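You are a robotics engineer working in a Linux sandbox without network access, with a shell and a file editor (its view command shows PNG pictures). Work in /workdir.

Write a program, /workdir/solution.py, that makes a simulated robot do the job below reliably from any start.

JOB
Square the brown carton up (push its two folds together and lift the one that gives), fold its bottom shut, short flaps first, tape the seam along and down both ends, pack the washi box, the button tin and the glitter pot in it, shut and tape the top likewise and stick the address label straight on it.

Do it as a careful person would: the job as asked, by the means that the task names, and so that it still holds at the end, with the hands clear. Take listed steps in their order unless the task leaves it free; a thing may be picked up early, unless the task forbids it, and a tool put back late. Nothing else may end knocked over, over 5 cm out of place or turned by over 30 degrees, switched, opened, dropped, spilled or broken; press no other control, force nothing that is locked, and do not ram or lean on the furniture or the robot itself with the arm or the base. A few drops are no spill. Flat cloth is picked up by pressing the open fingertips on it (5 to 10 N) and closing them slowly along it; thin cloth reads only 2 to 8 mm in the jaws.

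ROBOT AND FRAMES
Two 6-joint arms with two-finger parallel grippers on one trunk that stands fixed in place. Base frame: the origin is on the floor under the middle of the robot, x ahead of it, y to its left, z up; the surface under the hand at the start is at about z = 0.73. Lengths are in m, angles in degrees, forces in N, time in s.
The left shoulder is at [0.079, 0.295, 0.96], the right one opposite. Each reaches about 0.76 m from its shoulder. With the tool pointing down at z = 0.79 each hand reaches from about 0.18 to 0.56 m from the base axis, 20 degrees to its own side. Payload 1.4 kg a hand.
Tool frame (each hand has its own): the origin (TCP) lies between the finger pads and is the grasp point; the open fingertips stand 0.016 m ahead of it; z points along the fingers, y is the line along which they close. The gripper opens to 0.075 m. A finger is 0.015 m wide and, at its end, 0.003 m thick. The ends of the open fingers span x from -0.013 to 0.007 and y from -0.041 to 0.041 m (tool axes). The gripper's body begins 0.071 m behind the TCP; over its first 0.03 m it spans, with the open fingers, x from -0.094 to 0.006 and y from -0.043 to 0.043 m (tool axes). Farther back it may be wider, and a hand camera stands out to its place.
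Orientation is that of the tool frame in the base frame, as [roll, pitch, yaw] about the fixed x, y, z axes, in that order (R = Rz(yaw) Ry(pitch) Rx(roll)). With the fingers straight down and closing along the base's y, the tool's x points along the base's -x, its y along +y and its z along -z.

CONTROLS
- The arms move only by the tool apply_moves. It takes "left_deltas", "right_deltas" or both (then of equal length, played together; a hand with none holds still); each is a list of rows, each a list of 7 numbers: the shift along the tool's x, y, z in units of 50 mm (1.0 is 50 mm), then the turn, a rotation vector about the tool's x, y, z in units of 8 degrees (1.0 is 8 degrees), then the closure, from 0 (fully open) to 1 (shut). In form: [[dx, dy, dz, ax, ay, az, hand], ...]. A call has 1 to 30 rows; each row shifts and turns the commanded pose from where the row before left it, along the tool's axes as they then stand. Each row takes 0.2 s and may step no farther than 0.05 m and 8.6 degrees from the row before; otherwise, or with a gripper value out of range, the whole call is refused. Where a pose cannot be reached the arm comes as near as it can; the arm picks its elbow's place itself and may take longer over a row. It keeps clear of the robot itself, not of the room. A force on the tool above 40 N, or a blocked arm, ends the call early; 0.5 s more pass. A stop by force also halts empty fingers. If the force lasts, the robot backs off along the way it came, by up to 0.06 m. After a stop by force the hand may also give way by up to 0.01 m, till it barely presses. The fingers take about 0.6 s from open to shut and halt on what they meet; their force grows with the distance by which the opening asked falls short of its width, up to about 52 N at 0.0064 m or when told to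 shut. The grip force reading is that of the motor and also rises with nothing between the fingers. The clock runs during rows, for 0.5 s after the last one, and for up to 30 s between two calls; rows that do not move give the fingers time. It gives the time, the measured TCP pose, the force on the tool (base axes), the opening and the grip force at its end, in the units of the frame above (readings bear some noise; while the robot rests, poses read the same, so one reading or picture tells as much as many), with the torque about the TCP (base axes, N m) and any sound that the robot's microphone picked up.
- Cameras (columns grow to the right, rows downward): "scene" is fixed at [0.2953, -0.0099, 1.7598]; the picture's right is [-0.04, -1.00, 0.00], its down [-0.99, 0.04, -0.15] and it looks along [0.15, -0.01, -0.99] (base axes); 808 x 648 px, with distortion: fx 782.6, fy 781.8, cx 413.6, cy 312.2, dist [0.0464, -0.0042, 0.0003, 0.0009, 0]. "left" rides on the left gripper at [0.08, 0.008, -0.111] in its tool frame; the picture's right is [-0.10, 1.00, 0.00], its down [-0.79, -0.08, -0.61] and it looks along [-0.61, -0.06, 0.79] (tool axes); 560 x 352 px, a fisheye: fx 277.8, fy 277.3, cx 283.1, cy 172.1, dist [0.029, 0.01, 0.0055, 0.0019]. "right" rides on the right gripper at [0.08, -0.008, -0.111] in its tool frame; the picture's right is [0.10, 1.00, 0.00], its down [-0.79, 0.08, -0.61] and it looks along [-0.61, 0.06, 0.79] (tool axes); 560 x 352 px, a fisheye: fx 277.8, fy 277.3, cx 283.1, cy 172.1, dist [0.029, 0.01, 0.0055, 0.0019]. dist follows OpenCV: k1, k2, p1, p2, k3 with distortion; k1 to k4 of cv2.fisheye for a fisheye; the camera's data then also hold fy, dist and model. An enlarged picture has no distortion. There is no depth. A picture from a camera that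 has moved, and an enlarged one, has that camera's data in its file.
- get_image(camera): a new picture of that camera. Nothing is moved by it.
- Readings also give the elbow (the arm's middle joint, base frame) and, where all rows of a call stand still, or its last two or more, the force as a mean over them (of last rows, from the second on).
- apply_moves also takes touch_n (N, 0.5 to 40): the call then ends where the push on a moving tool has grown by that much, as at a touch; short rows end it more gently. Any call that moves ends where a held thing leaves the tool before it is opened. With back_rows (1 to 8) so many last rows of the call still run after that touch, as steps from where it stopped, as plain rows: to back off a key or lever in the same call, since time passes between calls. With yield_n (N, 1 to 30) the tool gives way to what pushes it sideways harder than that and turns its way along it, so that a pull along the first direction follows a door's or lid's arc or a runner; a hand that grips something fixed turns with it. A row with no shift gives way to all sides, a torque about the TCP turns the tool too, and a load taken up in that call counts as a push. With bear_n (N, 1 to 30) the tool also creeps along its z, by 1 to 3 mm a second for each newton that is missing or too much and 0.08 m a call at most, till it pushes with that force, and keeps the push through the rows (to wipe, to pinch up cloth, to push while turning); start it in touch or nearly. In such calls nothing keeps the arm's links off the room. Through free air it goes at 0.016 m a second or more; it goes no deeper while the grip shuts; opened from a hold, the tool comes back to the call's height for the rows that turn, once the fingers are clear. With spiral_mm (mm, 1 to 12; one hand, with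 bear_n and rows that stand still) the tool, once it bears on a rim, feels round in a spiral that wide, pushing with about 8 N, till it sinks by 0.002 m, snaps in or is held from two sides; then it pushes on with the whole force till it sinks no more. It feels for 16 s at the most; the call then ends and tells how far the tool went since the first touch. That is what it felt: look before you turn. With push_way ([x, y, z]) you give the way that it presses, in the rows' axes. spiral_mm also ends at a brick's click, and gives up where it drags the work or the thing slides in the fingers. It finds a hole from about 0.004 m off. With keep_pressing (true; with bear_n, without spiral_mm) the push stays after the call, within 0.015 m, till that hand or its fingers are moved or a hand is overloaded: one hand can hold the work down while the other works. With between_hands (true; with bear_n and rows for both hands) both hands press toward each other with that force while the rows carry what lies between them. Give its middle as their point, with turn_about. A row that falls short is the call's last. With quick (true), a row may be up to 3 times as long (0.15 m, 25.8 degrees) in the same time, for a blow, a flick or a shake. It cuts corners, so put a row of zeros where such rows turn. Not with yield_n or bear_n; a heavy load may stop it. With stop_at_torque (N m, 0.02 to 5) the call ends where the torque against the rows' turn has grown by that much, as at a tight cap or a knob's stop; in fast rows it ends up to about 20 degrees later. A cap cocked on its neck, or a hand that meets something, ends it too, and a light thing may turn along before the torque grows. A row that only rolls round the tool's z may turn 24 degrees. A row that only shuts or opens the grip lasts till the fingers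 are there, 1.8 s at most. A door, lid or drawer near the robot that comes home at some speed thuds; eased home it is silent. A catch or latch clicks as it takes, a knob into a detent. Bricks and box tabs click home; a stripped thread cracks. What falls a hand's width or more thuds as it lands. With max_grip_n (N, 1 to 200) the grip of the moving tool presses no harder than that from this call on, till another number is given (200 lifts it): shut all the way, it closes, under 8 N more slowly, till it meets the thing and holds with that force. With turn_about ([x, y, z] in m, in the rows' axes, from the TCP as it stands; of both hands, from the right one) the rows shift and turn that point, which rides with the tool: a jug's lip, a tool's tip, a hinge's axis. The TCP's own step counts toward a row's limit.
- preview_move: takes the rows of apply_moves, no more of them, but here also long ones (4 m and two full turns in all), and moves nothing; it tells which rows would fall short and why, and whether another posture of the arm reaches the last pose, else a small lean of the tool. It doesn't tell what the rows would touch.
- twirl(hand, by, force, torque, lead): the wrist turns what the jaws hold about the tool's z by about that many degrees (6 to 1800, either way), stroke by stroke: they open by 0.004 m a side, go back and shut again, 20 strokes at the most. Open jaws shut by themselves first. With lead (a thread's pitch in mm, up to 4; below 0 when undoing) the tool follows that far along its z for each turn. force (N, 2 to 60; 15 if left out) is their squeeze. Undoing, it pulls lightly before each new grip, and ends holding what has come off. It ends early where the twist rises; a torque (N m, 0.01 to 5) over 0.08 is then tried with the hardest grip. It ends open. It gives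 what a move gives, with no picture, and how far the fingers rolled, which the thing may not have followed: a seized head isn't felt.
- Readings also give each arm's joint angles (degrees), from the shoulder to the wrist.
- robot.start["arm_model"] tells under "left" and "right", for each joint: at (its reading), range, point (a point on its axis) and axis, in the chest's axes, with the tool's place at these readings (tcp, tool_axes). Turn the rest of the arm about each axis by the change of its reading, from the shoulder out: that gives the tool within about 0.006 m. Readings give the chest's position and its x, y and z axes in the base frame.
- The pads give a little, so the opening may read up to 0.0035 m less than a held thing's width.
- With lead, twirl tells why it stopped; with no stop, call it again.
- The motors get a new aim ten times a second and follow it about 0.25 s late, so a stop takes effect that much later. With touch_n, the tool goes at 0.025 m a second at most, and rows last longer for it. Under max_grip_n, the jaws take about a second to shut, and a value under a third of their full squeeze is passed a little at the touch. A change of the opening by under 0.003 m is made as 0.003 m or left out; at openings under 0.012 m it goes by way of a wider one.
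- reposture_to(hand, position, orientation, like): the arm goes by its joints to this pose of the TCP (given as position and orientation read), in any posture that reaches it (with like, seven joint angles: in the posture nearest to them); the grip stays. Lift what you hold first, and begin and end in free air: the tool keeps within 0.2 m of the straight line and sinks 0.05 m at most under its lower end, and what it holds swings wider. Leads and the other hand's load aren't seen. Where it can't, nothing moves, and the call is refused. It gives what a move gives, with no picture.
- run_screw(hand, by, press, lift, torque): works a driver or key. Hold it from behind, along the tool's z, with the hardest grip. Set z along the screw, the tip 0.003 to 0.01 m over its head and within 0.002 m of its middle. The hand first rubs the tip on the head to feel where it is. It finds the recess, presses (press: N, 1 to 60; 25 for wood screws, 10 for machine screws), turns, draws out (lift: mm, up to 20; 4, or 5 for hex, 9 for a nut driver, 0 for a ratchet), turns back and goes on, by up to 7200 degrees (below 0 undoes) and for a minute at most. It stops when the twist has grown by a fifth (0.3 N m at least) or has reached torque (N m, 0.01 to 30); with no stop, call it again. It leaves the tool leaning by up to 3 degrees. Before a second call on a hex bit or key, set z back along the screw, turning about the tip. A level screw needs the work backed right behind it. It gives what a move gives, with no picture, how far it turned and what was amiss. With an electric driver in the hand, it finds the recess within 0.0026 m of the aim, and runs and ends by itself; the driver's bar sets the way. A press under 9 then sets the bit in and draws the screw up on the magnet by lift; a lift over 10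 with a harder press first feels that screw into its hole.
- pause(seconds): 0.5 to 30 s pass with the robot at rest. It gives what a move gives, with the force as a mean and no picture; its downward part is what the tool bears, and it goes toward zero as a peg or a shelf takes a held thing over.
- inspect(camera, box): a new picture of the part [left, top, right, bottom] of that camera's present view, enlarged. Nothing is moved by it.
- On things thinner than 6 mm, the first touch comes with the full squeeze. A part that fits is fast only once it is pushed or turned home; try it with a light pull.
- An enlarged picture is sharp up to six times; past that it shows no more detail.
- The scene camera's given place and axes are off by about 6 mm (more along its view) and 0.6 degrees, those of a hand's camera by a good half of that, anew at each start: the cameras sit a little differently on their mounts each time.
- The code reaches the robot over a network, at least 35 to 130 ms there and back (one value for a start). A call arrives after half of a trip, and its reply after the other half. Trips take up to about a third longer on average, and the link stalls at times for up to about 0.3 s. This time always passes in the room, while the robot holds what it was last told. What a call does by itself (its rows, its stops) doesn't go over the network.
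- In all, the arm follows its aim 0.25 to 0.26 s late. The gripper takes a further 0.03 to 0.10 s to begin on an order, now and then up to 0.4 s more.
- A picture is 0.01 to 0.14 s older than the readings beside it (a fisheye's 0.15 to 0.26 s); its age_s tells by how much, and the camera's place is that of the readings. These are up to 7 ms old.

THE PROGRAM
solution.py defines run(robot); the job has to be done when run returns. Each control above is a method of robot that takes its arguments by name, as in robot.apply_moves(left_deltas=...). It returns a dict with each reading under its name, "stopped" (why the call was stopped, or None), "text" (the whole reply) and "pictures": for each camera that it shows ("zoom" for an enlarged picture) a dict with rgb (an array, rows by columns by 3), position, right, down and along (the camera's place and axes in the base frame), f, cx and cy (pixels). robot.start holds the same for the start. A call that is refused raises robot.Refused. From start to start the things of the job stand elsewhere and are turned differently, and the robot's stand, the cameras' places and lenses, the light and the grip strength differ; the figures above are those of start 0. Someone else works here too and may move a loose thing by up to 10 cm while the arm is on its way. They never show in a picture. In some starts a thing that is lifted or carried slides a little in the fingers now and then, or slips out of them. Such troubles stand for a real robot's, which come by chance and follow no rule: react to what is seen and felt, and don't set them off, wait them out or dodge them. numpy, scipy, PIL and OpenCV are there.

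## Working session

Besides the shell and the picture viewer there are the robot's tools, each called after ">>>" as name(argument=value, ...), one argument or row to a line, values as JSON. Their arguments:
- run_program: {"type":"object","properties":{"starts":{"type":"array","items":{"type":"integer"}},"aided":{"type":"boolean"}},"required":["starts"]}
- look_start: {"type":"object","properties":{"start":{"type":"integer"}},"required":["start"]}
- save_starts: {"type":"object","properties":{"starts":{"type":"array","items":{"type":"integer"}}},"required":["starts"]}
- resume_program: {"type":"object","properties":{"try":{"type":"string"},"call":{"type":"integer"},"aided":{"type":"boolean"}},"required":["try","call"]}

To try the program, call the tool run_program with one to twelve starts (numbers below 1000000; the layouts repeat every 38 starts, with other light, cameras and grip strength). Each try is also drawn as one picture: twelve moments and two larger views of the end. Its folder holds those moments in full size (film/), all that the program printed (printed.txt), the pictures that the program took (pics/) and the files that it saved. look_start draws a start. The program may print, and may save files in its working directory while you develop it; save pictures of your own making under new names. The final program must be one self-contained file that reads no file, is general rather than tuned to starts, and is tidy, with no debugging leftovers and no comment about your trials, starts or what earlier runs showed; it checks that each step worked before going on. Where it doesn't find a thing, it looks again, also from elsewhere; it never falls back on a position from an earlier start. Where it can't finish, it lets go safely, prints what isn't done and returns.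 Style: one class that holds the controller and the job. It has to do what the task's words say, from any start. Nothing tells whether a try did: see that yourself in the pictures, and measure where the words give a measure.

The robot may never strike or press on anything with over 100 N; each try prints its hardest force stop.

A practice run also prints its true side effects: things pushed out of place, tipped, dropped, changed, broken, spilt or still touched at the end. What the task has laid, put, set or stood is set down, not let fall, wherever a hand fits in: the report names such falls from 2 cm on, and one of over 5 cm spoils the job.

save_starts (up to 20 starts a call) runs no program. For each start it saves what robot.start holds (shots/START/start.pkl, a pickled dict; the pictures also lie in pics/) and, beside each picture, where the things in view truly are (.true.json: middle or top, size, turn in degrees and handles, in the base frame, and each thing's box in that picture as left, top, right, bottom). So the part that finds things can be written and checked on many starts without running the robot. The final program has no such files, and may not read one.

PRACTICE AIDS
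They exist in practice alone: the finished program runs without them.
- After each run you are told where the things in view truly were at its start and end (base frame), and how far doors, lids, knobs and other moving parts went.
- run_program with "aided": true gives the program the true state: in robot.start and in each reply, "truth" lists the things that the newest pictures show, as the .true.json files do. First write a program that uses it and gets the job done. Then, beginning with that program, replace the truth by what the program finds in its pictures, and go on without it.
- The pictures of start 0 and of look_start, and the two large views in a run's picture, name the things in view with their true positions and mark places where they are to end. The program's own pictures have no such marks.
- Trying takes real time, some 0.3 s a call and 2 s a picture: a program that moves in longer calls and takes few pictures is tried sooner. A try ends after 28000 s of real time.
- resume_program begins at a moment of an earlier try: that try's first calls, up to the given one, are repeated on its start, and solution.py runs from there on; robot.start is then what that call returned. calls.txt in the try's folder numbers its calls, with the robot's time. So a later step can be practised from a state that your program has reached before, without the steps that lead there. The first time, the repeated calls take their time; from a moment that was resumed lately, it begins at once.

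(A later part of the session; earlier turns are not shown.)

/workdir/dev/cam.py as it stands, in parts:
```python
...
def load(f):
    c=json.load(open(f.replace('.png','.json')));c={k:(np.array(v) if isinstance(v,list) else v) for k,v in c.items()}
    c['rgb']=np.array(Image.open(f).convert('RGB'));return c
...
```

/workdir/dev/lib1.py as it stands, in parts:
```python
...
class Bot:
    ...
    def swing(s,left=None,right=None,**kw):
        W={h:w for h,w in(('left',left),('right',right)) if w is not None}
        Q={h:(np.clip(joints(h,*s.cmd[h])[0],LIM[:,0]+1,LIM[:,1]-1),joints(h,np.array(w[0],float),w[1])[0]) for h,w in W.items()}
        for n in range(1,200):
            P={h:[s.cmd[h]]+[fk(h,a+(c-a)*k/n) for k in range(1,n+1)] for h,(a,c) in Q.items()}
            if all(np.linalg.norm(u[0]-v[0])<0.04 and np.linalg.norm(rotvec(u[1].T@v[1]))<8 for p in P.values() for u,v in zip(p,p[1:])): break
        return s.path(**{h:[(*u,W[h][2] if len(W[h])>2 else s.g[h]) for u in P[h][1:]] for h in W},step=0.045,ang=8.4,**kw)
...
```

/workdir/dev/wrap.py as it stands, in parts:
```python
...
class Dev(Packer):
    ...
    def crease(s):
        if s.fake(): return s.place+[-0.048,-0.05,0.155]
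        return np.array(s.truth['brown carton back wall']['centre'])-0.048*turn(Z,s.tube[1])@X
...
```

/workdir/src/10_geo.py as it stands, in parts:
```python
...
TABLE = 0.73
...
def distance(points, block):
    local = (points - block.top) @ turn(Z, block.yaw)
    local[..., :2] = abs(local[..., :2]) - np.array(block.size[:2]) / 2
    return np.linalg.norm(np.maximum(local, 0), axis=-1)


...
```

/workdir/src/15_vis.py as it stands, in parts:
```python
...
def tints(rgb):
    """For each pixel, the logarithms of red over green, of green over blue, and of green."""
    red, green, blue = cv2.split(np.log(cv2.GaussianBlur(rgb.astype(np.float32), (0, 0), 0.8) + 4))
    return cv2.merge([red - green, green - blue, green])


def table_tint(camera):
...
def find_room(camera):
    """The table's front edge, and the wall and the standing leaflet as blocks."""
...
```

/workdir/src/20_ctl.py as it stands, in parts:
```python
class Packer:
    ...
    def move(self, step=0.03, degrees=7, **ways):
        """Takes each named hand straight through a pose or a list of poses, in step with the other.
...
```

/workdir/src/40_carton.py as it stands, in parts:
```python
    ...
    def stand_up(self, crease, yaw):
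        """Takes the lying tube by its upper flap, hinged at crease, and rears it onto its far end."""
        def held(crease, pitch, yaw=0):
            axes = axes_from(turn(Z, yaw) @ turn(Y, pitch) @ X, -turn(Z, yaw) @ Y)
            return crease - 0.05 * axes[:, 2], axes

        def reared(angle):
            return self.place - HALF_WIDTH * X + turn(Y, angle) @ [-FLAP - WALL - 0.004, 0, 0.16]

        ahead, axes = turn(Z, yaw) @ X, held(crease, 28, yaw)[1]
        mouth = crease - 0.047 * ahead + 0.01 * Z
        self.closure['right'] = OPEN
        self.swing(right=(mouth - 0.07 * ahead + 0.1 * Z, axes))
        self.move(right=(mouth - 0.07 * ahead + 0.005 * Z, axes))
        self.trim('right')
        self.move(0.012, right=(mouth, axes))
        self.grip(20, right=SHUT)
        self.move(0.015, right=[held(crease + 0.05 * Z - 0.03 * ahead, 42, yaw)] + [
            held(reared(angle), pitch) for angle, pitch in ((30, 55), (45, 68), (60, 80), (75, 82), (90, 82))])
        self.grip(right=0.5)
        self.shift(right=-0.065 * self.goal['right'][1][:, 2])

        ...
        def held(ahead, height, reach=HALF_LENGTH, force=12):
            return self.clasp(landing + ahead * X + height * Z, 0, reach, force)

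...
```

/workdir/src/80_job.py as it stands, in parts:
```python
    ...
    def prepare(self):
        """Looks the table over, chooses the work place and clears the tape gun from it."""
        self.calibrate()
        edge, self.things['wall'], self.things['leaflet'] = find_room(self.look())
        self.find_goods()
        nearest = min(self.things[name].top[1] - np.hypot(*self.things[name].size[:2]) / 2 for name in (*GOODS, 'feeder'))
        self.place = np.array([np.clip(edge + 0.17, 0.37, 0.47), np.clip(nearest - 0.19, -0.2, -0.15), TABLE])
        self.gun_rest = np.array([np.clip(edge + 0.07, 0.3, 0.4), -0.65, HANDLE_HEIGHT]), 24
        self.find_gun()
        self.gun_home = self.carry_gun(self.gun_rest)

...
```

```bash
cd /workdir && cat dev/wrap.py dev/ds.py dev/mk2.sh dev/dry2.py dev/keep.sh dev/sm
```

```text
# ---------------------------------------------------------------- dev
import pickle, glob, copy
np.set_printoptions(precision=3,suppress=True,linewidth=220)
class Proxy:
    def __init__(s,robot,dev): s._r=robot;s._d=dev;s.start=robot.start;s.Refused=robot.Refused
    def __getattr__(s,k):
        f=getattr(s._r,k)
        def call(**kw):
            r=f(**kw);s._d.n+=1;s._d.after(k,kw,r);s._d.save();return r
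        return call
SKIP={'robot','now','f','sf','n','start'}
class Dev(Packer):
    aided=True
    def __init__(s,robot,run=None,call=0,old=False):
        s.n=call;s._lf=open('looks.pkl','wb');s.f=open('log.txt','w');s.sf=open('state.pkl','wb');s.truth={};s.watch=True
        for t in robot.start.get('truth',[]): s.truth[t['name']]=t
        Packer.__init__(s,Proxy(robot,s))
        if run:
            f=open(glob.glob(f'/workdir/runs/{run:03d}_*/state.pkl')[0],'rb');now=s.truth
            if old:
                st=pickle.load(f)[call];s.aim=st['cmd'];s.closure=st['g'];s.sag=st['bias'];s.goal=dict(s.aim);s.truth={t['name']:t for t in st['truth']}
            else:
                try:
                    while True:
                        n,d,r=pickle.load(f)
                        if n==call: s.__dict__.update(d);st=r
                except EOFError: pass
            if hasattr(s,'things'): s.things={n:Block(*q) for n,q in s.things.items()}
            s.truth.update(now if type(robot).__name__!='Fake' else {})
            if type(robot).__name__=='Fake': robot.set(s.aim);s.now=dict(robot.r)
    def save(s):
        pickle.dump((s.n,{k:({n:tuple(q) for n,q in v.items()} if k=='things' else v) for k,v in s.__dict__.items() if k not in SKIP and not k.startswith('_') and not callable(v)},{k:v for k,v in s.now.items() if k not in('pictures','text','truth','arm_model')}),s.sf);s.sf.flush()
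    def log(s,*a): print(*a,file=s.f,flush=True)
    def after(s,name,kw,r):
        for t in r.get('truth',[]): s.truth[t['name']]=t
        s._last=r.get('truth',[])
        if name in('get_image','inspect') and not s.fake(): s.note(name,kw,r)
        if name!='apply_moves': return s.log(f'{s.n:3d} {name}',*[v for v in kw.values()])
        import sys
        f=sys._getframe(2)
        while f.f_code.co_name in('play','move','swing','shift','grip','trim','through'): last=f.f_code.co_name;f=f.f_back
        s.now=r
        for h in HANDS:
            if h+'_deltas' not in kw: continue
            p,R=s.pose(h);t=p+R@s.pivot[h];a=s.goal[h]
            s.log(f"{s.n:3d} {r['clock']:.0f} {f.f_code.co_name[:9]}:{last[:2]} {h[0]}",np.round(t*1000).astype(int),'e',np.round((t-a[0]-a[1]@s.pivot[h])*1000).astype(int),np.round(turn_vector(R@a[1].T)).astype(int),'F',np.round(r[h+'_contact_force']).astype(int),'o',round(r[h+'_opening']*1000),'m',round(margin(h,*s.aim[h])),r['stopped'] or '',*[f'{k[:70]}:{str(v)[:90]}' for k,v in r.items() if k not in('stopped','text','clock','truth','pictures','arm_model') and not k.startswith(('left_','right_','chest')) and 'allow' not in k and 'so far' not in k])
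        if s.watch and 'truth' in r: s.angles()
    def angles(s):
        T=s.truth;n=lambda k:round(T.get('brown carton '+k,{}).get('now',-999));t=T.get('brown carton',{})
        line=' '.join(map(str,['      wall',n('left wall'),'B',[n(k+' bottom flap') for k in('left','right','front','back')],'T',[n(k+' top flap') for k in('left','right','front','back')],T.get('brown carton inside',{}).get('top'),t.get('yaw'),t.get('tilt')])).replace(', ',',')
        if line!=getattr(s,'_line',''): s.log(line);s._line=line
    def pic(s,cam='scene'): return s.robot.get_image(camera=cam)['pictures'][cam]
    def zoom_at(s,p,size,start=22):
        c=pickle.load(open(f'/workdir/shots/{start}/start.pkl','rb'))['pictures']['scene'];d=np.array(p)-c['position'];z=d@c['along'];u=c['cx']+c['f']*(d@c['right'])/z;v=c['cy']+c['f']*(d@c['down'])/z;w=c['f']*size/z/2
        return s.robot.inspect(camera='scene',box=[int(v) for v in(max(0,u-w),max(0,v-w*.8),min(808,u+w),min(648,v+w*.8))])
    def true_box(s):
        T=s.truth;t=T['brown carton inside'];return np.array([*t['top'][:2],TABLE]),wrap(t['yaw']+90,180)
    def fake(s): return type(s.robot._r).__name__=='Fake'
    def note(s,name,kw,r):
        import sys
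        f=sys._getframe(2);names=[]
        while f and len(names)<6: names.append(f.f_code.co_name);f=f.f_back
        names=[n for n in names if n not in('look','glance','call','after','<lambda>')]
        pickle.dump(dict(n=s.n,by=names,cam=kw.get('camera'),kind=name,truth=r.get('truth'),all=copy.deepcopy(s.truth),pose={h:s.pose(h) for h in HANDS},opening={h:s.now[h+'_opening'] for h in HANDS},
            **{k:getattr(s,k,None) for k in('rim','yaw','place','gun','tube','level','flaps','hold')}),s._lf);s._lf.flush()
    def true_rim(s,z):
        c=[];T={t['name']:t for t in s._last};ref=s.truth['brown carton inside']['top'] if 'brown carton inside' in T else None
        if 'brown carton inside' in T: t=T['brown carton inside'];c=[(np.array(t['top']),t['yaw'])]
        W={n:np.array(t['centre']) for n,t in T.items() if n=='brown carton' or n.startswith('brown') and(n.endswith('wall') or n.endswith('flap'))}
        if ref is None: ref=np.mean(list(W.values()),0)
        for n,t in T.items():
            if n=='brown carton': yaw=t['yaw'];d=0.0817*turn(Z,yaw)@Y
            elif n.startswith('brown') and n.endswith('wall'):
                v=np.array(t['centre'])-t['pivot'];yaw=np.degrees(np.arctan2(v[1],v[0]));d=turn(Z,yaw)@Y*(0.0817 if 'back' in n else 0.1117);yaw+=0 if 'back' in n else 90
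            else: continue
            c.append((min((np.array(t['centre'])+k*d for k in(1,-1)),key=lambda p:np.linalg.norm((p-ref)[:2])),yaw))
        if not c:
            for n,t in T.items():
                if n.endswith('flap') and('front' in n or 'back' in n) and t['pivot'][2]>z-0.02:
                    v=np.array(t['centre'])-t['pivot'];d=unit(v*[1,1,0]);c.append((np.array(t['pivot'])+0.0817*d,np.degrees(np.arctan2(d[1],d[0]))+90))
        y0=c[0][1];return np.r_[np.mean([p for p,_ in c],0)[:2],z],wrap(y0+np.mean([wrap(y-y0,180) for _,y in c])+90,180)
    def find_carton(s,level=None):
        s.level=level or s.level;s.park();s.look(np.r_[(s.rim if level is None else s.place-(0.15*Y if level==UPRIGHT else 0*Y))[:2],s.level-0.03])
        if s.fake():
            s.rim,s.yaw=(s.rim if level is None else np.r_[s.place[0],-.34 if level==UPRIGHT else s.place[1],level]),getattr(s,'yaw',0)
            if hasattr(s,'_to'): s.rim,s.yaw=np.r_[s._to[0][:2],s.level],wrap(s._to[1],180);del s._to
            s.flaps=np.full(4,60);return s.flaps
        T=s.truth;end='bottom' if s.level==UPENDED else 'top';S={t['name']:t for t in s._last}
        P=[t for n,t in S.items() if n.endswith(end+' flap')]
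        if not P or any(abs(t['pivot'][2]-s.level)>0.015 for t in P): s.log('      not standing',[t['pivot'] for t in P]);return None
        s.flaps=np.array([T[f'brown carton {k} {end} flap']['now'] for k in('left','right','front','back')])
        s.rim,s.yaw=s.true_rim(s.level+(0.004 if s.flaps[2:].min()>30 else 0));s.log('      rim',s.rim,round(s.yaw,1),s.flaps);return s.flaps
    def slide(s,place,by):
        a=Packer.slide(s,place,by)
        if s.fake(): s._to=place,s.yaw+a
        return a
    def find_tube(s):
        s.park();s.look(s.tube[0]-0.06*Y+0.03*Z,0.62) if hasattr(s,'tube') else s.look()
        if s.fake(): s.tube=s.place.copy(),0,90;return 90
        T=s.truth;t=T['brown carton'];s.tube=np.array([*t['centre'][:2],TABLE]),t['yaw']+90,T['brown carton left wall']['now'] if 'brown carton left wall' in {t['name'] for t in s._last} else 180-T['brown carton back wall']['now']
        s.log('      tube',s.tube,t['tilt']);return s.tube[2]
    def crease(s):
        if s.fake(): return s.place+[-0.048,-0.05,0.155]
        return np.array(s.truth['brown carton back wall']['centre'])-0.048*turn(Z,s.tube[1])@X
    def calibrate(s):
        s.park();s.look()
        t=s.truth.get('brown carton',{'centre':[.45,-.1],'yaw':-90});s.show_fingertips(np.array([*t['centre'][:2],TABLE]),t['yaw']+90)
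    def true_gun(s):
        t={t['name']:t for t in s._last}.get('red tape gun') if not s.fake() else {'handles':[getattr(s,'gun',[[0.456,-0.455,0.759]])[0]],'yaw':getattr(s,'gun',[0,-21])[1]}
        if not t or 'handles' not in t: s.log('      no gun',t);return False
        s.gun=np.r_[t['handles'][0][:2],HANDLE_HEIGHT],t['yaw'];s.log('      gun',t['handles'],t['yaw'],t.get('tilt'));return True
    def find_gun(s):
        s.closure['right']=OPEN;s.swing(right=tip([0.33,-0.53,0.99],DOWN));s.glance('right')
        if not s.true_gun(): raise RuntimeError('no gun')
    def sight_gun(s): s.glance('right');return s.true_gun()
    def roller_offset(s):
        s.look(s.tip_of('right')+0.08*Z,0.4)
        if s.fake(): return 0
        o=s.gun_log();return 0 if o is None else o[0]
    def half_taped(s):
        s.peek('right',s.at(0,-HALF_LENGTH,-0.02),s.at(-0.03,-HALF_LENGTH-0.17,0.08));s.find_carton();return True
    def find_label(s):
        s.park();t=s.truth['address label'];s.look(np.array(t['centre']),0.3);t=s.truth['address label'];s.label_log();return np.array(t['centre']),t['yaw']
    def sight_label(s,middle,yaw):
        s.look(middle,0.3);s.label_log()
        if s.fake(): return middle,yaw
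        t=s.truth['address label'];return np.r_[t['centre'][:2],middle[2]],yaw+wrap(t['yaw']-yaw,180)
    def gun_log(s):
        t={t['name']:t for t in s._last}.get('red tape gun')
        if not t or 'handles' not in t: return s.log('      no gun')
        c,yaw=s.rim,s.yaw;C=turn(Z,yaw)
        h=np.array(t['handles'][0]);d=unit(np.array(t['centre'])-h)
        w=s.pose('right')[1]@TAPING_HOLD.T@Z;w=unit(w-d*(w@d));u=turn(w,-10.8)@d;v=np.cross(w,u)
        r=h+0.231*u-0.034*v;o=C.T@(r-c*[1,1,0]-s.rim*Z)
        s.log('      roller true',np.round(o*1000).astype(int),'read',np.round(C.T@(s.tip_of('right')-c*[1,1,0]-s.rim*Z)*1000).astype(int),'phi',round(np.degrees(np.arctan2(-u@C@Y,-u[2]))),'side',round(np.degrees(np.arcsin(u@C@X)),1),'M',s.now['right_moment'])
        return o
    def find_goods(s):
        s.park();s.look();T=s.truth
        for n,size in GOODS.items():
            if n in T: t=T[n];s.things[n]=Block(np.array([*t['centre'][:2],t['centre'][2]+size[2]/2]),t['yaw'],size);s.log('      ',n,t['centre'],t['yaw'],t.get('tilt'),n in {t['name'] for t in s._last})
        t=T['address label'];s.things['feeder']=Block(np.r_[t['centre'][:2],LABEL_HEIGHT]+turn(Z,t['yaw'])@[0,0.014,0],t['yaw'],(0.12,0.142,0.075))
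        if s.fake() and getattr(s,'_in',0): s.things.update(s._in)
        if getattr(s,'level',0)==UPRIGHT: s.find_carton();s.things['carton']=Block(s.rim+FLAP*Z,s.yaw,(2*HALF_WIDTH+.01,2*HALF_LENGTH+.01,0.177))
    def set_down(s,hand,name,pose):
        Packer.set_down(s,hand,name,pose)
        if s.fake(): s.__dict__.setdefault('_in',{})[name]=Block(np.r_[pose[0][:2],TABLE+GOODS[name][2]],np.degrees(np.arctan2(*pose[1][[1,0],0])),GOODS[name])
    def draw_near(s,name):
        s.log('      draw near',name);Packer.draw_near(s,name)
        if s.fake(): print('draw',name);s.__dict__.setdefault('_in',{})[name]=s.things[name]._replace(top=s.tip_of('left')-0.05*Z)
    def plan_label(s,*a):
        r=Packer.plan_label(s,*a);s.log('      label plan',r)
        if s.fake(): print('label',r)
        return r
    def sight(s,hand,name):
        s.glance(hand);t=s.truth[name];d=(np.array(t['centre'])-s.things[name].top)*[1,1,0];s.log('      sight',d);return d if not s.fake() else 0*Z
    def peek(s,hand,at,eye):
        d=unit(np.array(at)-eye);c=np.array([-0.61,-0.06*SIDE[hand],0.79]);u=np.array([0.79,0.08*SIDE[hand],0.61]);P=[]
        for roll in range(0,360,15):
            R=turn(d,roll)@axes_from(d,Z)@axes_from(c,u).T;p=np.array(eye)-R@[0.08,0.008*SIDE[hand],-0.111];P.append((min(margin(hand,p,R),500*(p[2]-0.84)),roll,p,R))
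        m,_,p,R=max(P,key=lambda q:q[:2]);s.log('      peek',m,p)
        s.swing(**{hand:(p,R)});s.pic(hand)
    def label_log(s):
        T={t['name']:t for t in s._last} if hasattr(s,'_last') else {}
        s.log('      LABEL',{k:v for k,v in T.get('address label',{}).items() if k!='name'},[k for k in T if 'label' in k and k!='address label'],T.get('card mat',{}).get('centre'))
# dataset access: for d in looks('076*','find_carton'): d['camera'] (developed), d['T'] (truth by name)
import sys,glob,pickle,os,json,time
sys.path.insert(0,'/workdir/dev');import cam
from PIL import Image
for _f in sorted(glob.glob('/workdir/src/1*.py')): exec(open(_f).read())
np.set_printoptions(precision=3,suppress=True,linewidth=200)
def records(run):
    f=open(run+'/looks.pkl','rb');R=[]
    try:
        while True: R.append(pickle.load(f))
    except EOFError: pass
    P=sorted(glob.glob(run+'/*.png'),key=lambda p:int(os.path.basename(p).split('_')[0]))
    for d,p in zip(R,P[len(P)-len(R):]): d['file']=p;d['run']=os.path.basename(run);d['T']={t['name']:t for t in d['truth'] or []};d['name']=d['run'].replace('_start','/')+':'+str(d['n'])
    return R
def looks(pattern='*',by=None):
    for run in sorted(glob.glob('/workdir/data/'+pattern)):
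        R=records(run);W={}
        for d in R:
            if by and not any(b in d['by'][:2] for b in by.split()): continue
            k=d['cam']
            if k not in W: W[k]=(d.get('wood') or {}).get(k)
            if W[k] is None: W[k]=table_tint(cam.load(R[0]['file'] if k=='scene' else f'{run}/000_{k}.png'))
            c=cam.load(d['file']);c['tints']=tints(c['rgb'])-W[k];d['camera']=c
            yield d
def draw(c,parts,color=(0,255,0),im=None):
    im=c['rgb'].copy() if im is None else im
    for p in parts: cv2.polylines(im,[cv2.convexHull((project(c,p)*16).astype(np.int32))],True,color,1,cv2.LINE_AA,4)
    return im
def crop(im,c,parts,pad=25):
    u=project(c,np.vstack(parts));m=(u.min(0)+u.max(0))/2;h=(u.max(0)-u.min(0)).max()/2+pad
    return cv2.getRectSubPix(im,(int(2*h),int(2*h)),tuple(map(float,m)))
def show(ims,cols=5,w=380,names=None):
    ims=[cv2.resize(i,(w,int(w*i.shape[0]/i.shape[1])),interpolation=cv2.INTER_AREA) for i in ims];h=max(i.shape[0] for i in ims)
    W=np.zeros((h*((len(ims)+cols-1)//cols),w*cols,3),np.uint8)
    for k,i in enumerate(ims):
        if names: cv2.putText(i,names[k],(2,12),0,0.42,(255,255,0))
        W[k//cols*h:k//cols*h+i.shape[0],k%cols*w:k%cols*w+w]=i
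    Image.fromarray(W).save('/workdir/tmp/m.png')
#!/bin/bash
cd /workdir; cat src/[1-8]*.py dev/wrap.py - > solution.py; python3 dev/dry2.py
import sys,pickle,os
import numpy as np
from scipy.spatial.transform import Rotation as Rot
os.chdir('/workdir/tmp');sys.path.insert(0,'/workdir')
import solution as S
C={};exec(open('/workdir/dev/caps.py').read(),C);DEV=[]
i0=S.Dev.__init__
def init(s,*a,**k):
    i0(s,*a,**k);s.n0=s.n;DEV.append(s)
S.Dev.__init__=init
class Fake:
    g={'left':0,'right':0}
    Refused=ValueError
    def __init__(s):
        s.start=pickle.load(open('/workdir/shots/'+os.environ.get('S','22')+'/start.pkl','rb'));s.r=dict(s.start);s.n=0;s.c={h:(np.array(s.r[h+'_position']),Rot.from_euler('xyz',s.r[h+'_orientation'],degrees=True).as_matrix()) for h in('left','right')}
        import json;s.start['truth']=sum((json.load(open('/workdir/shots/'+os.environ.get('S','22')+f'/pics/000_{k}.true.json'))['things'] for k in('left','right','scene')),[]);s.r.pop('truth',0)
    def set(s,aim):
        for h,(p,R) in aim.items(): s.c[h]=p,R;s.r[h+'_position']=list(p+[0,0,max(0,0.731-p[2]-0.016*R[2,2])]);s.r[h+'_orientation']=list(Rot.from_matrix(R).as_euler('xyz',degrees=True))
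    def apply_moves(s,**k):
        s.n+=1;n=0;W={h:[s.c[h]] for h in s.c}
        for h in('left','right'):
            p,R=s.c[h];worst=9
            for row in k.get(h+'_deltas',[]):
                assert np.linalg.norm(row[:3])<=1 and np.linalg.norm(row[3:6])*8<=8.6,row
                p=p+R@np.array(row[:3])*0.05;R=R@Rot.from_rotvec(np.array(row[3:6])*8,degrees=True).as_matrix()
                m=S.margin(h,p,R);W[h].append((p,R));s.g[h]=row[6]
                if m<worst: worst=m;w=(p,S.joints(h,p,R))
            if worst<-0.3: print('UNREACHABLE call',s.n,h,round(worst,1),w[0],np.round(w[1][0]),round(w[1][1],3))
            n=max(n,len(k.get(h+'_deltas',[])));s.set({h:(p,R)})
        G=[]
        for i in range(n+1):
            l,r=[W[h][min(i,len(W[h])-1)] for h in('left','right')]
            A=C['arm_pts']('left',*l,s.g['left']);B=C['arm_pts']('right',*r,s.g['right'])
            if DEV and DEV[0].load['right'][1].any() and DEV[0].load['right'][0][0]>0: B=B+C['gun_pts'](*r)
            G.append(C['gap'](A,B))
        if min(G)<0.015: print('close call',s.n+(DEV[0].n0 if DEV else 0),'row',int(np.argmin(G)),'of',n,round(min(G)*1000),'mm')
        s.r['right_opening']=0.022;s.r['stopped']=None;s.r['clock']+=0.6+0.2*n;return dict(s.r)
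    def get_image(s,camera): return dict(s.r,pictures=s.start['pictures'])
    def pause(s,**k): return dict(s.r)
    def inspect(s,**k): return dict(s.r,pictures={'zoom':s.start['pictures']['scene']})
e0=S.eased
def eased(h,p,R,piv):
    q,Q=e0(h,p,R,piv);k=np.linalg.norm(S.turn_vector(R.T@Q))
    if k>4: print('eased call',f.n+1,h,round(k),np.round(S.joints(h,p,R)[0]),round(S.joints(h,p,R)[1],3))
    return q,Q
S.eased=eased
for k in('catch_fold','raise_fold','take'):
    if hasattr(S.Packer,k): setattr(S.Packer,k,(lambda g:lambda *a:g(*a) or True)(getattr(S.Packer,k)))
f=Fake();S.run(f);print('dry ok',f.n,'calls',round(f.r['clock']),'s')
#!/bin/bash
# copy the pictures and look records of new runs to data/
cd /workdir; mkdir -p data
for d in runs/*; do b=$(basename $d); [ -s $d/looks.pkl ] && [ -d $d/pics ] && [ ! -d data/$b ] && { mkdir data/$b; cp $d/looks.pkl $d/pics/* data/$b/; }; done; du -sh data
#!/bin/bash
# summary of a run's log: dev/sm 076_start13 [pattern]
cd /workdir; sed 's/\[ */[/g; s/  */ /g; s/-999/?/g; s/array//g; s/np.float64//g' runs/$1*/log.txt | grep -E "${2:-^ (rim|tube|gun|roller|not|no gun|sight|draw|label|LABEL)|stopped|out of|leant}" | cut -c1-${3:-170}
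```

```bash
cd /workdir && cat dev/cam.py dev/lay.py && cat > tmp/a.py <<'E'
exec(open('/workdir/dev/ds.py').read())
for s in range(38):
    c=cam.load(f'/workdir/shots/{s}/pics/000_scene.png');c['tints']=tints(c['rgb'])-table_tint(c)
    edge,wall,leaf=find_room(c)
    T={t['name']:t for k in('left','right','scene') for t in json.load(open(f'/workdir/shots/{s}/pics/000_{k}.true.json'))['things']}
    room=[0.3+distance(np.array([0.3,y,TABLE]),leaf) for y in(-0.05,-0.17,-0.34)]
    g=lambda n:np.round(T[n]['centre'][:2],2) if n in T else None
    print(s,round(edge,2),np.round(room,2),'carton',g('brown carton'),round(T.get('brown carton',{}).get('yaw',-90)+90),'gun',g('red tape gun'),round(T.get('red tape gun',{}).get('yaw',0)),'label',g('address label'),round(T.get('address label',{}).get('yaw',0)),'washi',g('washi box'))
E
python3 tmp/a.py; nproc; free -g
```

```text
import json,numpy as np,cv2
from PIL import Image
def load(f):
    c=json.load(open(f.replace('.png','.json')));c={k:(np.array(v) if isinstance(v,list) else v) for k,v in c.items()}
    c['rgb']=np.array(Image.open(f).convert('RGB'));return c
def project(c,P):
    d=np.asarray(P,float)-c['position'];x,y,z=d@c['right'],d@c['down'],d@c['along']
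    k=c.get('dist')
    if c.get('model')=='fisheye':
        r=np.hypot(x,y)+1e-12;t=np.arctan2(r,z);s=t*(1+k[0]*t**2+k[1]*t**4+k[2]*t**6+k[3]*t**8)/r;a,b=x*s,y*s
    else:
        a,b=x/z,y/z
        if k is not None:
            r=a*a+b*b;s=1+k[0]*r+k[1]*r*r+k[4]*r**3
            a,b=a*s+2*k[2]*a*b+k[3]*(r+2*a*a),b*s+k[2]*(r+2*b*b)+2*k[3]*a*b
    return np.stack([c['cx']+c['f']*a,c['cy']+c.get('fy',c['f'])*b],-1)
def ortho(c,o,u,v,ur,vr,res):
    U,V=np.meshgrid(np.arange(ur[0],ur[1],res),np.arange(vr[1],vr[0],-res))
    m=project(c,np.array(o)+U[...,None]*np.array(u)+V[...,None]*np.array(v)).astype(np.float32)
    return cv2.remap(c['rgb'],m[...,0],m[...,1],cv2.INTER_LINEAR)
def grid(im,ur,vr,res,g=0.02):
    im=im.copy()
    for u in np.arange(np.ceil(ur[0]/g)*g,ur[1],g):
        x=int(round((u-ur[0])/res));im[:,x]=im[:,x]//2+[0,120,120];cv2.putText(im,f'{u*1000:.0f}',(x+1,10),0,0.35,(0,0,255))
    for v in np.arange(np.ceil(vr[0]/g)*g+1e-6,vr[1],g):
        y=min(im.shape[0]-1,int(round((vr[1]-v)/res)));im[y]=im[y]//2+[0,120,120];cv2.putText(im,f'{v*1000:.0f}',(0,y-1),0,0.35,(0,0,255))
    return im
import json,glob,numpy as np,cv2,pickle,sys
sys.path.insert(0,'/workdir/dev')
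from cam import *
ims=[]
for s in range(38):
    c=load(f'/workdir/shots/{s}/pics/000_scene.png')
    T={}
    for k in('scene','left','right'):
        for t in json.load(open(f'/workdir/shots/{s}/pics/000_{k}.true.json'))['things']: T[t['name']]=t
    res=0.005
    im=ortho(c,[0,0,0.745],[0,-1,0],[1,0,0],(-0.45,0.8),(0.15,0.85),res)
    im=np.clip(im*(140/np.median(im[im.sum(2)>0])),0,255).astype(np.uint8)
    px=lambda p:(int((-p[1]+0.45)/res),int((0.85-p[0])/res))
    def rect(c,yaw,u,v,col):
        a=np.radians(yaw);e=np.array([np.cos(a),np.sin(a)]);f=np.array([-e[1],e[0]])
        cv2.polylines(im,[np.array([px(np.array(c[:2])+e*i+f*j) for i,j in((u[0],v[0]),(u[1],v[0]),(u[1],v[1]),(u[0],v[1]))])],True,col)
    for n,t in T.items():
        if n=='brown carton': rect(t['centre'],t['yaw'],(-0.11,0.27),(-0.128,0.128),(0,255,0))
        elif n in('washi box','button tin','glitter pot','label feeder','red tape gun'): rect(t['centre'],t['yaw'],(-t['size'][0]/2,t['size'][0]/2),(-t['size'][1]/2,t['size'][1]/2),(0,0,255))
    cv2.putText(im,str(s),(2,12),0,0.45,(255,255,0));ims.append(im)
ims+=[ims[0]*0]*4
Image.fromarray(np.vstack([np.hstack(ims[i:i+6]) for i in range(0,42,6)])).save('/workdir/tmp/m.png')
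0 0.31 [0.72 0.72 0.72] carton [ 0.47 -0.07] 7 gun None 0 label [0.55 0.28] -52 washi [0.39 0.16]
1 0.22 [0.64 0.65 0.65] carton [ 0.34 -0.1 ] 3 gun None 0 label [0.32 0.23] 68 washi [0.51 0.15]
2 0.34 [0.74 0.74 0.74] carton [ 0.5  -0.18] 11 gun None 0 label [0.65 0.14] -77 washi [0.45 0.09]
3 0.36 [0.79 0.78 0.77] carton [ 0.48 -0.2 ] 12 gun None 0 label [0.54 0.09] 135 washi [0.68 0.24]
4 0.36 [0.84 0.81 0.79] carton [ 0.49 -0.23] 23 gun None 0 label [0.47 0.08] 81 washi [0.67 0.05]
5 0.19 [0.62 0.62 0.63] carton [ 0.42 -0.16] -16 gun None 0 label [0.47 0.19] -53 washi [0.31 0.07]
6 0.34 [0.7  0.73 0.78] carton None 0 gun None 0 label [0.48 0.27] 4 washi [0.49 0.07]
7 0.31 [0.79 0.77 0.74] carton [ 0.5 -0.2] -2 gun None 0 label [0.54 0.17] -25 washi [ 0.45 -0.01]
8 0.34 [0.78 0.77 0.75] carton [ 0.48 -0.08] 22 gun None 0 label [0.6  0.19] -101 washi [0.4  0.23]
9 0.34 [0.75 0.75 0.75] carton [ 0.48 -0.17] 1 gun None 0 label [0.63 0.12] -110 washi [0.44 0.18]
10 0.3 [0.75 0.75 0.77] carton None 0 gun None 0 label [0.57 0.35] 5 washi [0.59 0.15]
11 0.26 [0.7  0.72 0.74] carton [ 0.44 -0.09] 17 gun None 0 label [0.38 0.28] 38 washi [0.5  0.12]
12 0.24 [0.63 0.64 0.64] carton None 0 gun None 0 label [0.51 0.05] -170 washi [0.48 0.25]
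13 0.26 [0.75 0.71 0.66] carton [ 0.43 -0.2 ] -7 gun None 0 label [0.63 0.15] -67 washi [0.44 0.07]
14 0.36 [0.83 0.83 0.83] carton [ 0.56 -0.14] -31 gun None 0 label [0.64 0.14] -76 washi [0.44 0.1 ]
15 0.24 [0.63 0.63 0.63] carton [ 0.43 -0.14] 0 gun None 0 label [0.66 0.14] -78 washi [0.46 0.1 ]
16 0.2 [0.67 0.66 0.65] carton [ 0.38 -0.13] -1 gun None 0 label [0.55 0.18] -97 washi [0.35 0.21]
17 0.25 [0.66 0.64 0.62] carton [ 0.41 -0.11] 2 gun None 0 label [0.5 0.2] -70 washi [0.32 0.13]
18 0.3 [0.78 0.78 0.78] carton [ 0.52 -0.13] -9 gun None 0 label [0.55 0.12] -159 washi [0.48 0.31]
19 0.34 [0.74 0.74 0.74] carton [ 0.53 -0.2 ] 0 gun None 0 label [0.54 0.08] -154 washi [0.45 0.26]
20 0.25 [0.67 0.7  0.74] carton [ 0.41 -0.2 ] 17 gun None 0 label [0.47 0.11] -170 washi [0.44 0.3 ]
21 0.2 [0.63 0.62 0.62] carton [ 0.38 -0.2 ] 19 gun None 0 label [0.33 0.07] 113 washi [0.51 0.15]
22 0.36 [0.79 0.79 0.8 ] carton [ 0.48 -0.09] -1 gun None 0 label [0.76 0.18] -105 washi [0.57 0.23]
23 0.29 [0.68 0.68 0.68] carton [ 0.48 -0.2 ] 0 gun None 0 label [0.57 0.07] 120 washi [0.74 0.17]
24 0.26 [0.69 0.68 0.66] carton [ 0.4  -0.18] -2 gun None 0 label [0.5  0.16] 60 washi [0.67 0.05]
25 0.3 [0.76 0.76 0.76] carton None 0 gun None 0 label [0.57 0.16] -131 washi [0.42 0.29]
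26 0.3 [0.74 0.73 0.75] carton [ 0.46 -0.05] -2 gun None 0 label [0.56 0.2 ] 172 washi [0.59 0.4 ]
27 0.3 [0.72 0.72 0.73] carton None 0 gun None 0 label [0.52 0.07] 110 washi [0.71 0.14]
28 0.3 [0.74 0.73 0.72] carton [ 0.47 -0.14] 23 gun None 0 label [0.46 0.16] 74 washi [0.66 0.1 ]
29 0.26 [0.71 0.7  0.69] carton [ 0.42 -0.15] 33 gun None 0 label [0.47 0.12] -165 washi [0.42 0.31]
30 0.31 [0.77 0.74 0.74] carton None 0 gun None 0 label [0.44 0.22] 111 washi [0.62 0.29]
31 0.32 [0.76 0.79 0.84] carton None 0 gun None 0 label [0.51 0.06] -175 washi [0.49 0.27]
32 0.27 [0.66 0.66 0.66] carton [ 0.43 -0.14] 0 gun None 0 label [0.58 0.12] -165 washi [0.52 0.32]
33 0.35 [0.77 0.75 0.72] carton [ 0.48 -0.09] 14 gun None 0 label [0.5  0.18] 120 washi [0.67 0.28]
34 0.31 [0.81 0.78 0.75] carton [ 0.46 -0.24] 2 gun None 0 label [0.41 0.15] 90 washi [0.62 0.15]
35 0.16 [0.75 0.74 0.71] carton [ 0.43 -0.11] 27 gun None 0 label [0.47 0.19] 94 washi [0.67 0.21]
36 0.26 [0.61 0.62 0.64] carton [ 0.43 -0.04] 1 gun None 0 label [0.54 0.2 ] -92 washi [0.34 0.21]
37 0.2 [0.59 0.6  0.61] carton [ 0.39 -0.04] -22 gun None 0 label [0.49 0.37] -12 washi [0.45 0.18]
2
               total        used        free      shared  buff/cache   available
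Mem:               3           0           3           0           0           3
Swap:              0           0           0
```

```bash
cd /workdir && python3 - <<'E'
import re
p='src/80_job.py';s=open(p).read()
s=s.replace("""        self.place = np.array([np.clip(edge + 0.17, 0.37, 0.47), np.clip(nearest - 0.19, -0.2, -0.15), TABLE])
""","""        front = np.array([edge, np.clip(nearest - 0.19, -0.2, -0.15), TABLE])
        self.place = np.r_[np.clip(edge + min(0.2, distance(front, self.things['leaflet']) - 0.2), 0.405, 0.47), front[1:]]
""")
open(p,'w').write(s)
p='src/40_carton.py';s=open(p).read()
s=s.replace("""        self.swing(right=(mouth - 0.07 * ahead + 0.1 * Z, axes))
        self.move(right=(mouth - 0.07 * ahead + 0.005 * Z, axes))
""","""        steep = held(crease, np.interp(crease[0], [0.35, 0.41], [45, 28]), yaw)[1]
        self.swing(right=(mouth - 0.065 * ahead + 0.1 * Z, steep))
        self.move(right=(mouth - 0.065 * ahead + 0.005 * Z, steep))
""")
open(p,'w').write(s)
E
cat tmp/main.py; dev/mk2.sh < tmp/main.py; for s in 5 37; do S=$s python3 dev/dry2.py; done; grep -n "stand_up" runs/076_start5/log.txt | cut -c1-260; grep -n "stand_up" runs/076_start13/log.txt | cut -c1-200
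```

```text
def run(robot):
    b=Dev(robot);b.work()
eased call 45 right 6 [-24.  70.  14. 104.  72. -25.] 1.001
eased call 78 right 4 [ 23.  63.  14.  96.  93. -67.] 1.014
eased call 81 right 6 [ 24.  56.  14. 100.  95. -66.] 1.027
eased call 198 left 6 [43. 85. 14. 44. 72. 54.] 1.028
eased call 198 left 6 [43. 85. 14. 44. 72. 54.] 1.028
eased call 199 right 5 [-36.  83.  14.  98.  51. -36.] 1.036
eased call 199 right 19 [-37.  70.  14. 112.  51. -38.] 1.114
eased call 209 left 6 [51. 63. 14. 84. 97. 20.] 1.034
eased call 260 right 6 [-12.  42.  55.  93.  72.  61.] 0.937
eased call 279 left 8 [ 48.  63.  14.  79.  69. -38.] 1.05
eased call 306 right 8 [-36.  75.  14. 100.  45. -32.] 1.046
label ('left', (0, 0, -1), 10, array([ 0.47, -0.15,  0.73]), np.float64(210.0), 1)
dry ok 468 calls 985 s
eased call 197 right 14 [-41.  69.  14. 117.  52. -44.] 1.029
label ('left', (0, 0, -1), 20, array([ 0.405, -0.175,  0.73 ]), np.float64(210.0), 1)
dry ok 419 calls 891 s
eased call 81 right 4 [ 27.  39.  42.  92.  94. -63.] 0.971
eased call 197 right 14 [-41.  69.  14. 117.  52. -44.] 1.029
eased call 242 left 8 [ 60.  62.  14.  90. 112.  57.] 1.051
eased call 278 left 8 [ 54.  62.  14.  96.  72. -65.] 1.056
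label ('left', (-10, 0, -1), 20, array([ 0.405, -0.15 ,  0.73 ]), np.float64(210.0), 1)
dry ok 465 calls 967 s
118: 82 140 stand_up:sw r [ 215 -183  994] e [-1  0 -4] [1 1 0] F [-2  2  1] o 75 m 25 
119: 83 141 stand_up:mo r [ 216 -185  963] e [-1 -2 61] [0 1 0] F [-1  0  0] o 75 m 15  right hand out of reach, approached as far as the arm can:row 2 (row 2: the arm would meet the robot's body; short by 0.013 m and 0.0 degrees)
126: 87 155 stand_up:sw r [ 217 -183  993] e [ 0  1 -4] [1 1 0] F [0 1 2] o 75 m 24 
127: 88 156 stand_up:mo r [ 217 -185  964] e [ 1  0 62] [0 0 0] F [0 0 2] o 75 m 15  right hand out of reach, approached as far as the arm can:row 2 (row 2: the arm would meet the robot's body; short by 0.016 m and 0.0 degrees)
134: 92 169 stand_up:sw r [ 215 -182  994] e [-2  2 -3] [1 1 0] F [0 1 1] o 75 m 24 
135: 93 170 stand_up:mo r [ 216 -186  964] e [-1 -2 62] [0 0 0] F [-2  0  2] o 75 m 15  right hand out of reach, approached as far as the arm can:row 2 (row 2: the arm would meet the robot's body; short by 0.014 m and 0.0 degrees)
119: 81 136 stand_up:sw r [ 279 -161  993] e [-2  2 -4] [1 1 0] F [ 0 -1  2] o 75 m 32 
120: 82 138 stand_up:mo r [ 277 -166  899] e [-4 -3 -3] [-1  1  0] F [0 0 2] o 75 m 15 
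121: 83 139 stand_up:tr r [ 281 -160  902] e [ 0  3 -1] [1 0 0] F [0 0 2] o 75 m 14 
122: 84 140 stand_up:mo r [ 352 -162  898] e [ 0 -3  0] [ 1 -1 -1] F [-3 -2  1] o 75 m 17 
123: 85 146 stand_up:gr r [ 355 -160  904] e [ 4 -1  7] [-1 -2  0] F [2 2 0] o 5 m 17 
125: 86 152 stand_up:mo r [ 481 -168  961] e [-21   4  17] [ 1 -1 -1] F [-6 -3 -2] o 3 m 12 
127: 87 153 stand_up:mo r [ 501 -170  951] e [-1  1  7] [ 1 -1 -1] F [-7 -3  5] o 3 m 12 
129: 88 154 stand_up:gr r [ 502 -170  946] e [0 1 3] [ 1 -1 -1] F [-6 -2 -2] o 37 m 12 
131: 89 156 stand_up:sh r [ 498 -165 1006] e [ 5  6 -2] [ 2 -1  0] F [ 2  0 -1] o 37 m 7 
```

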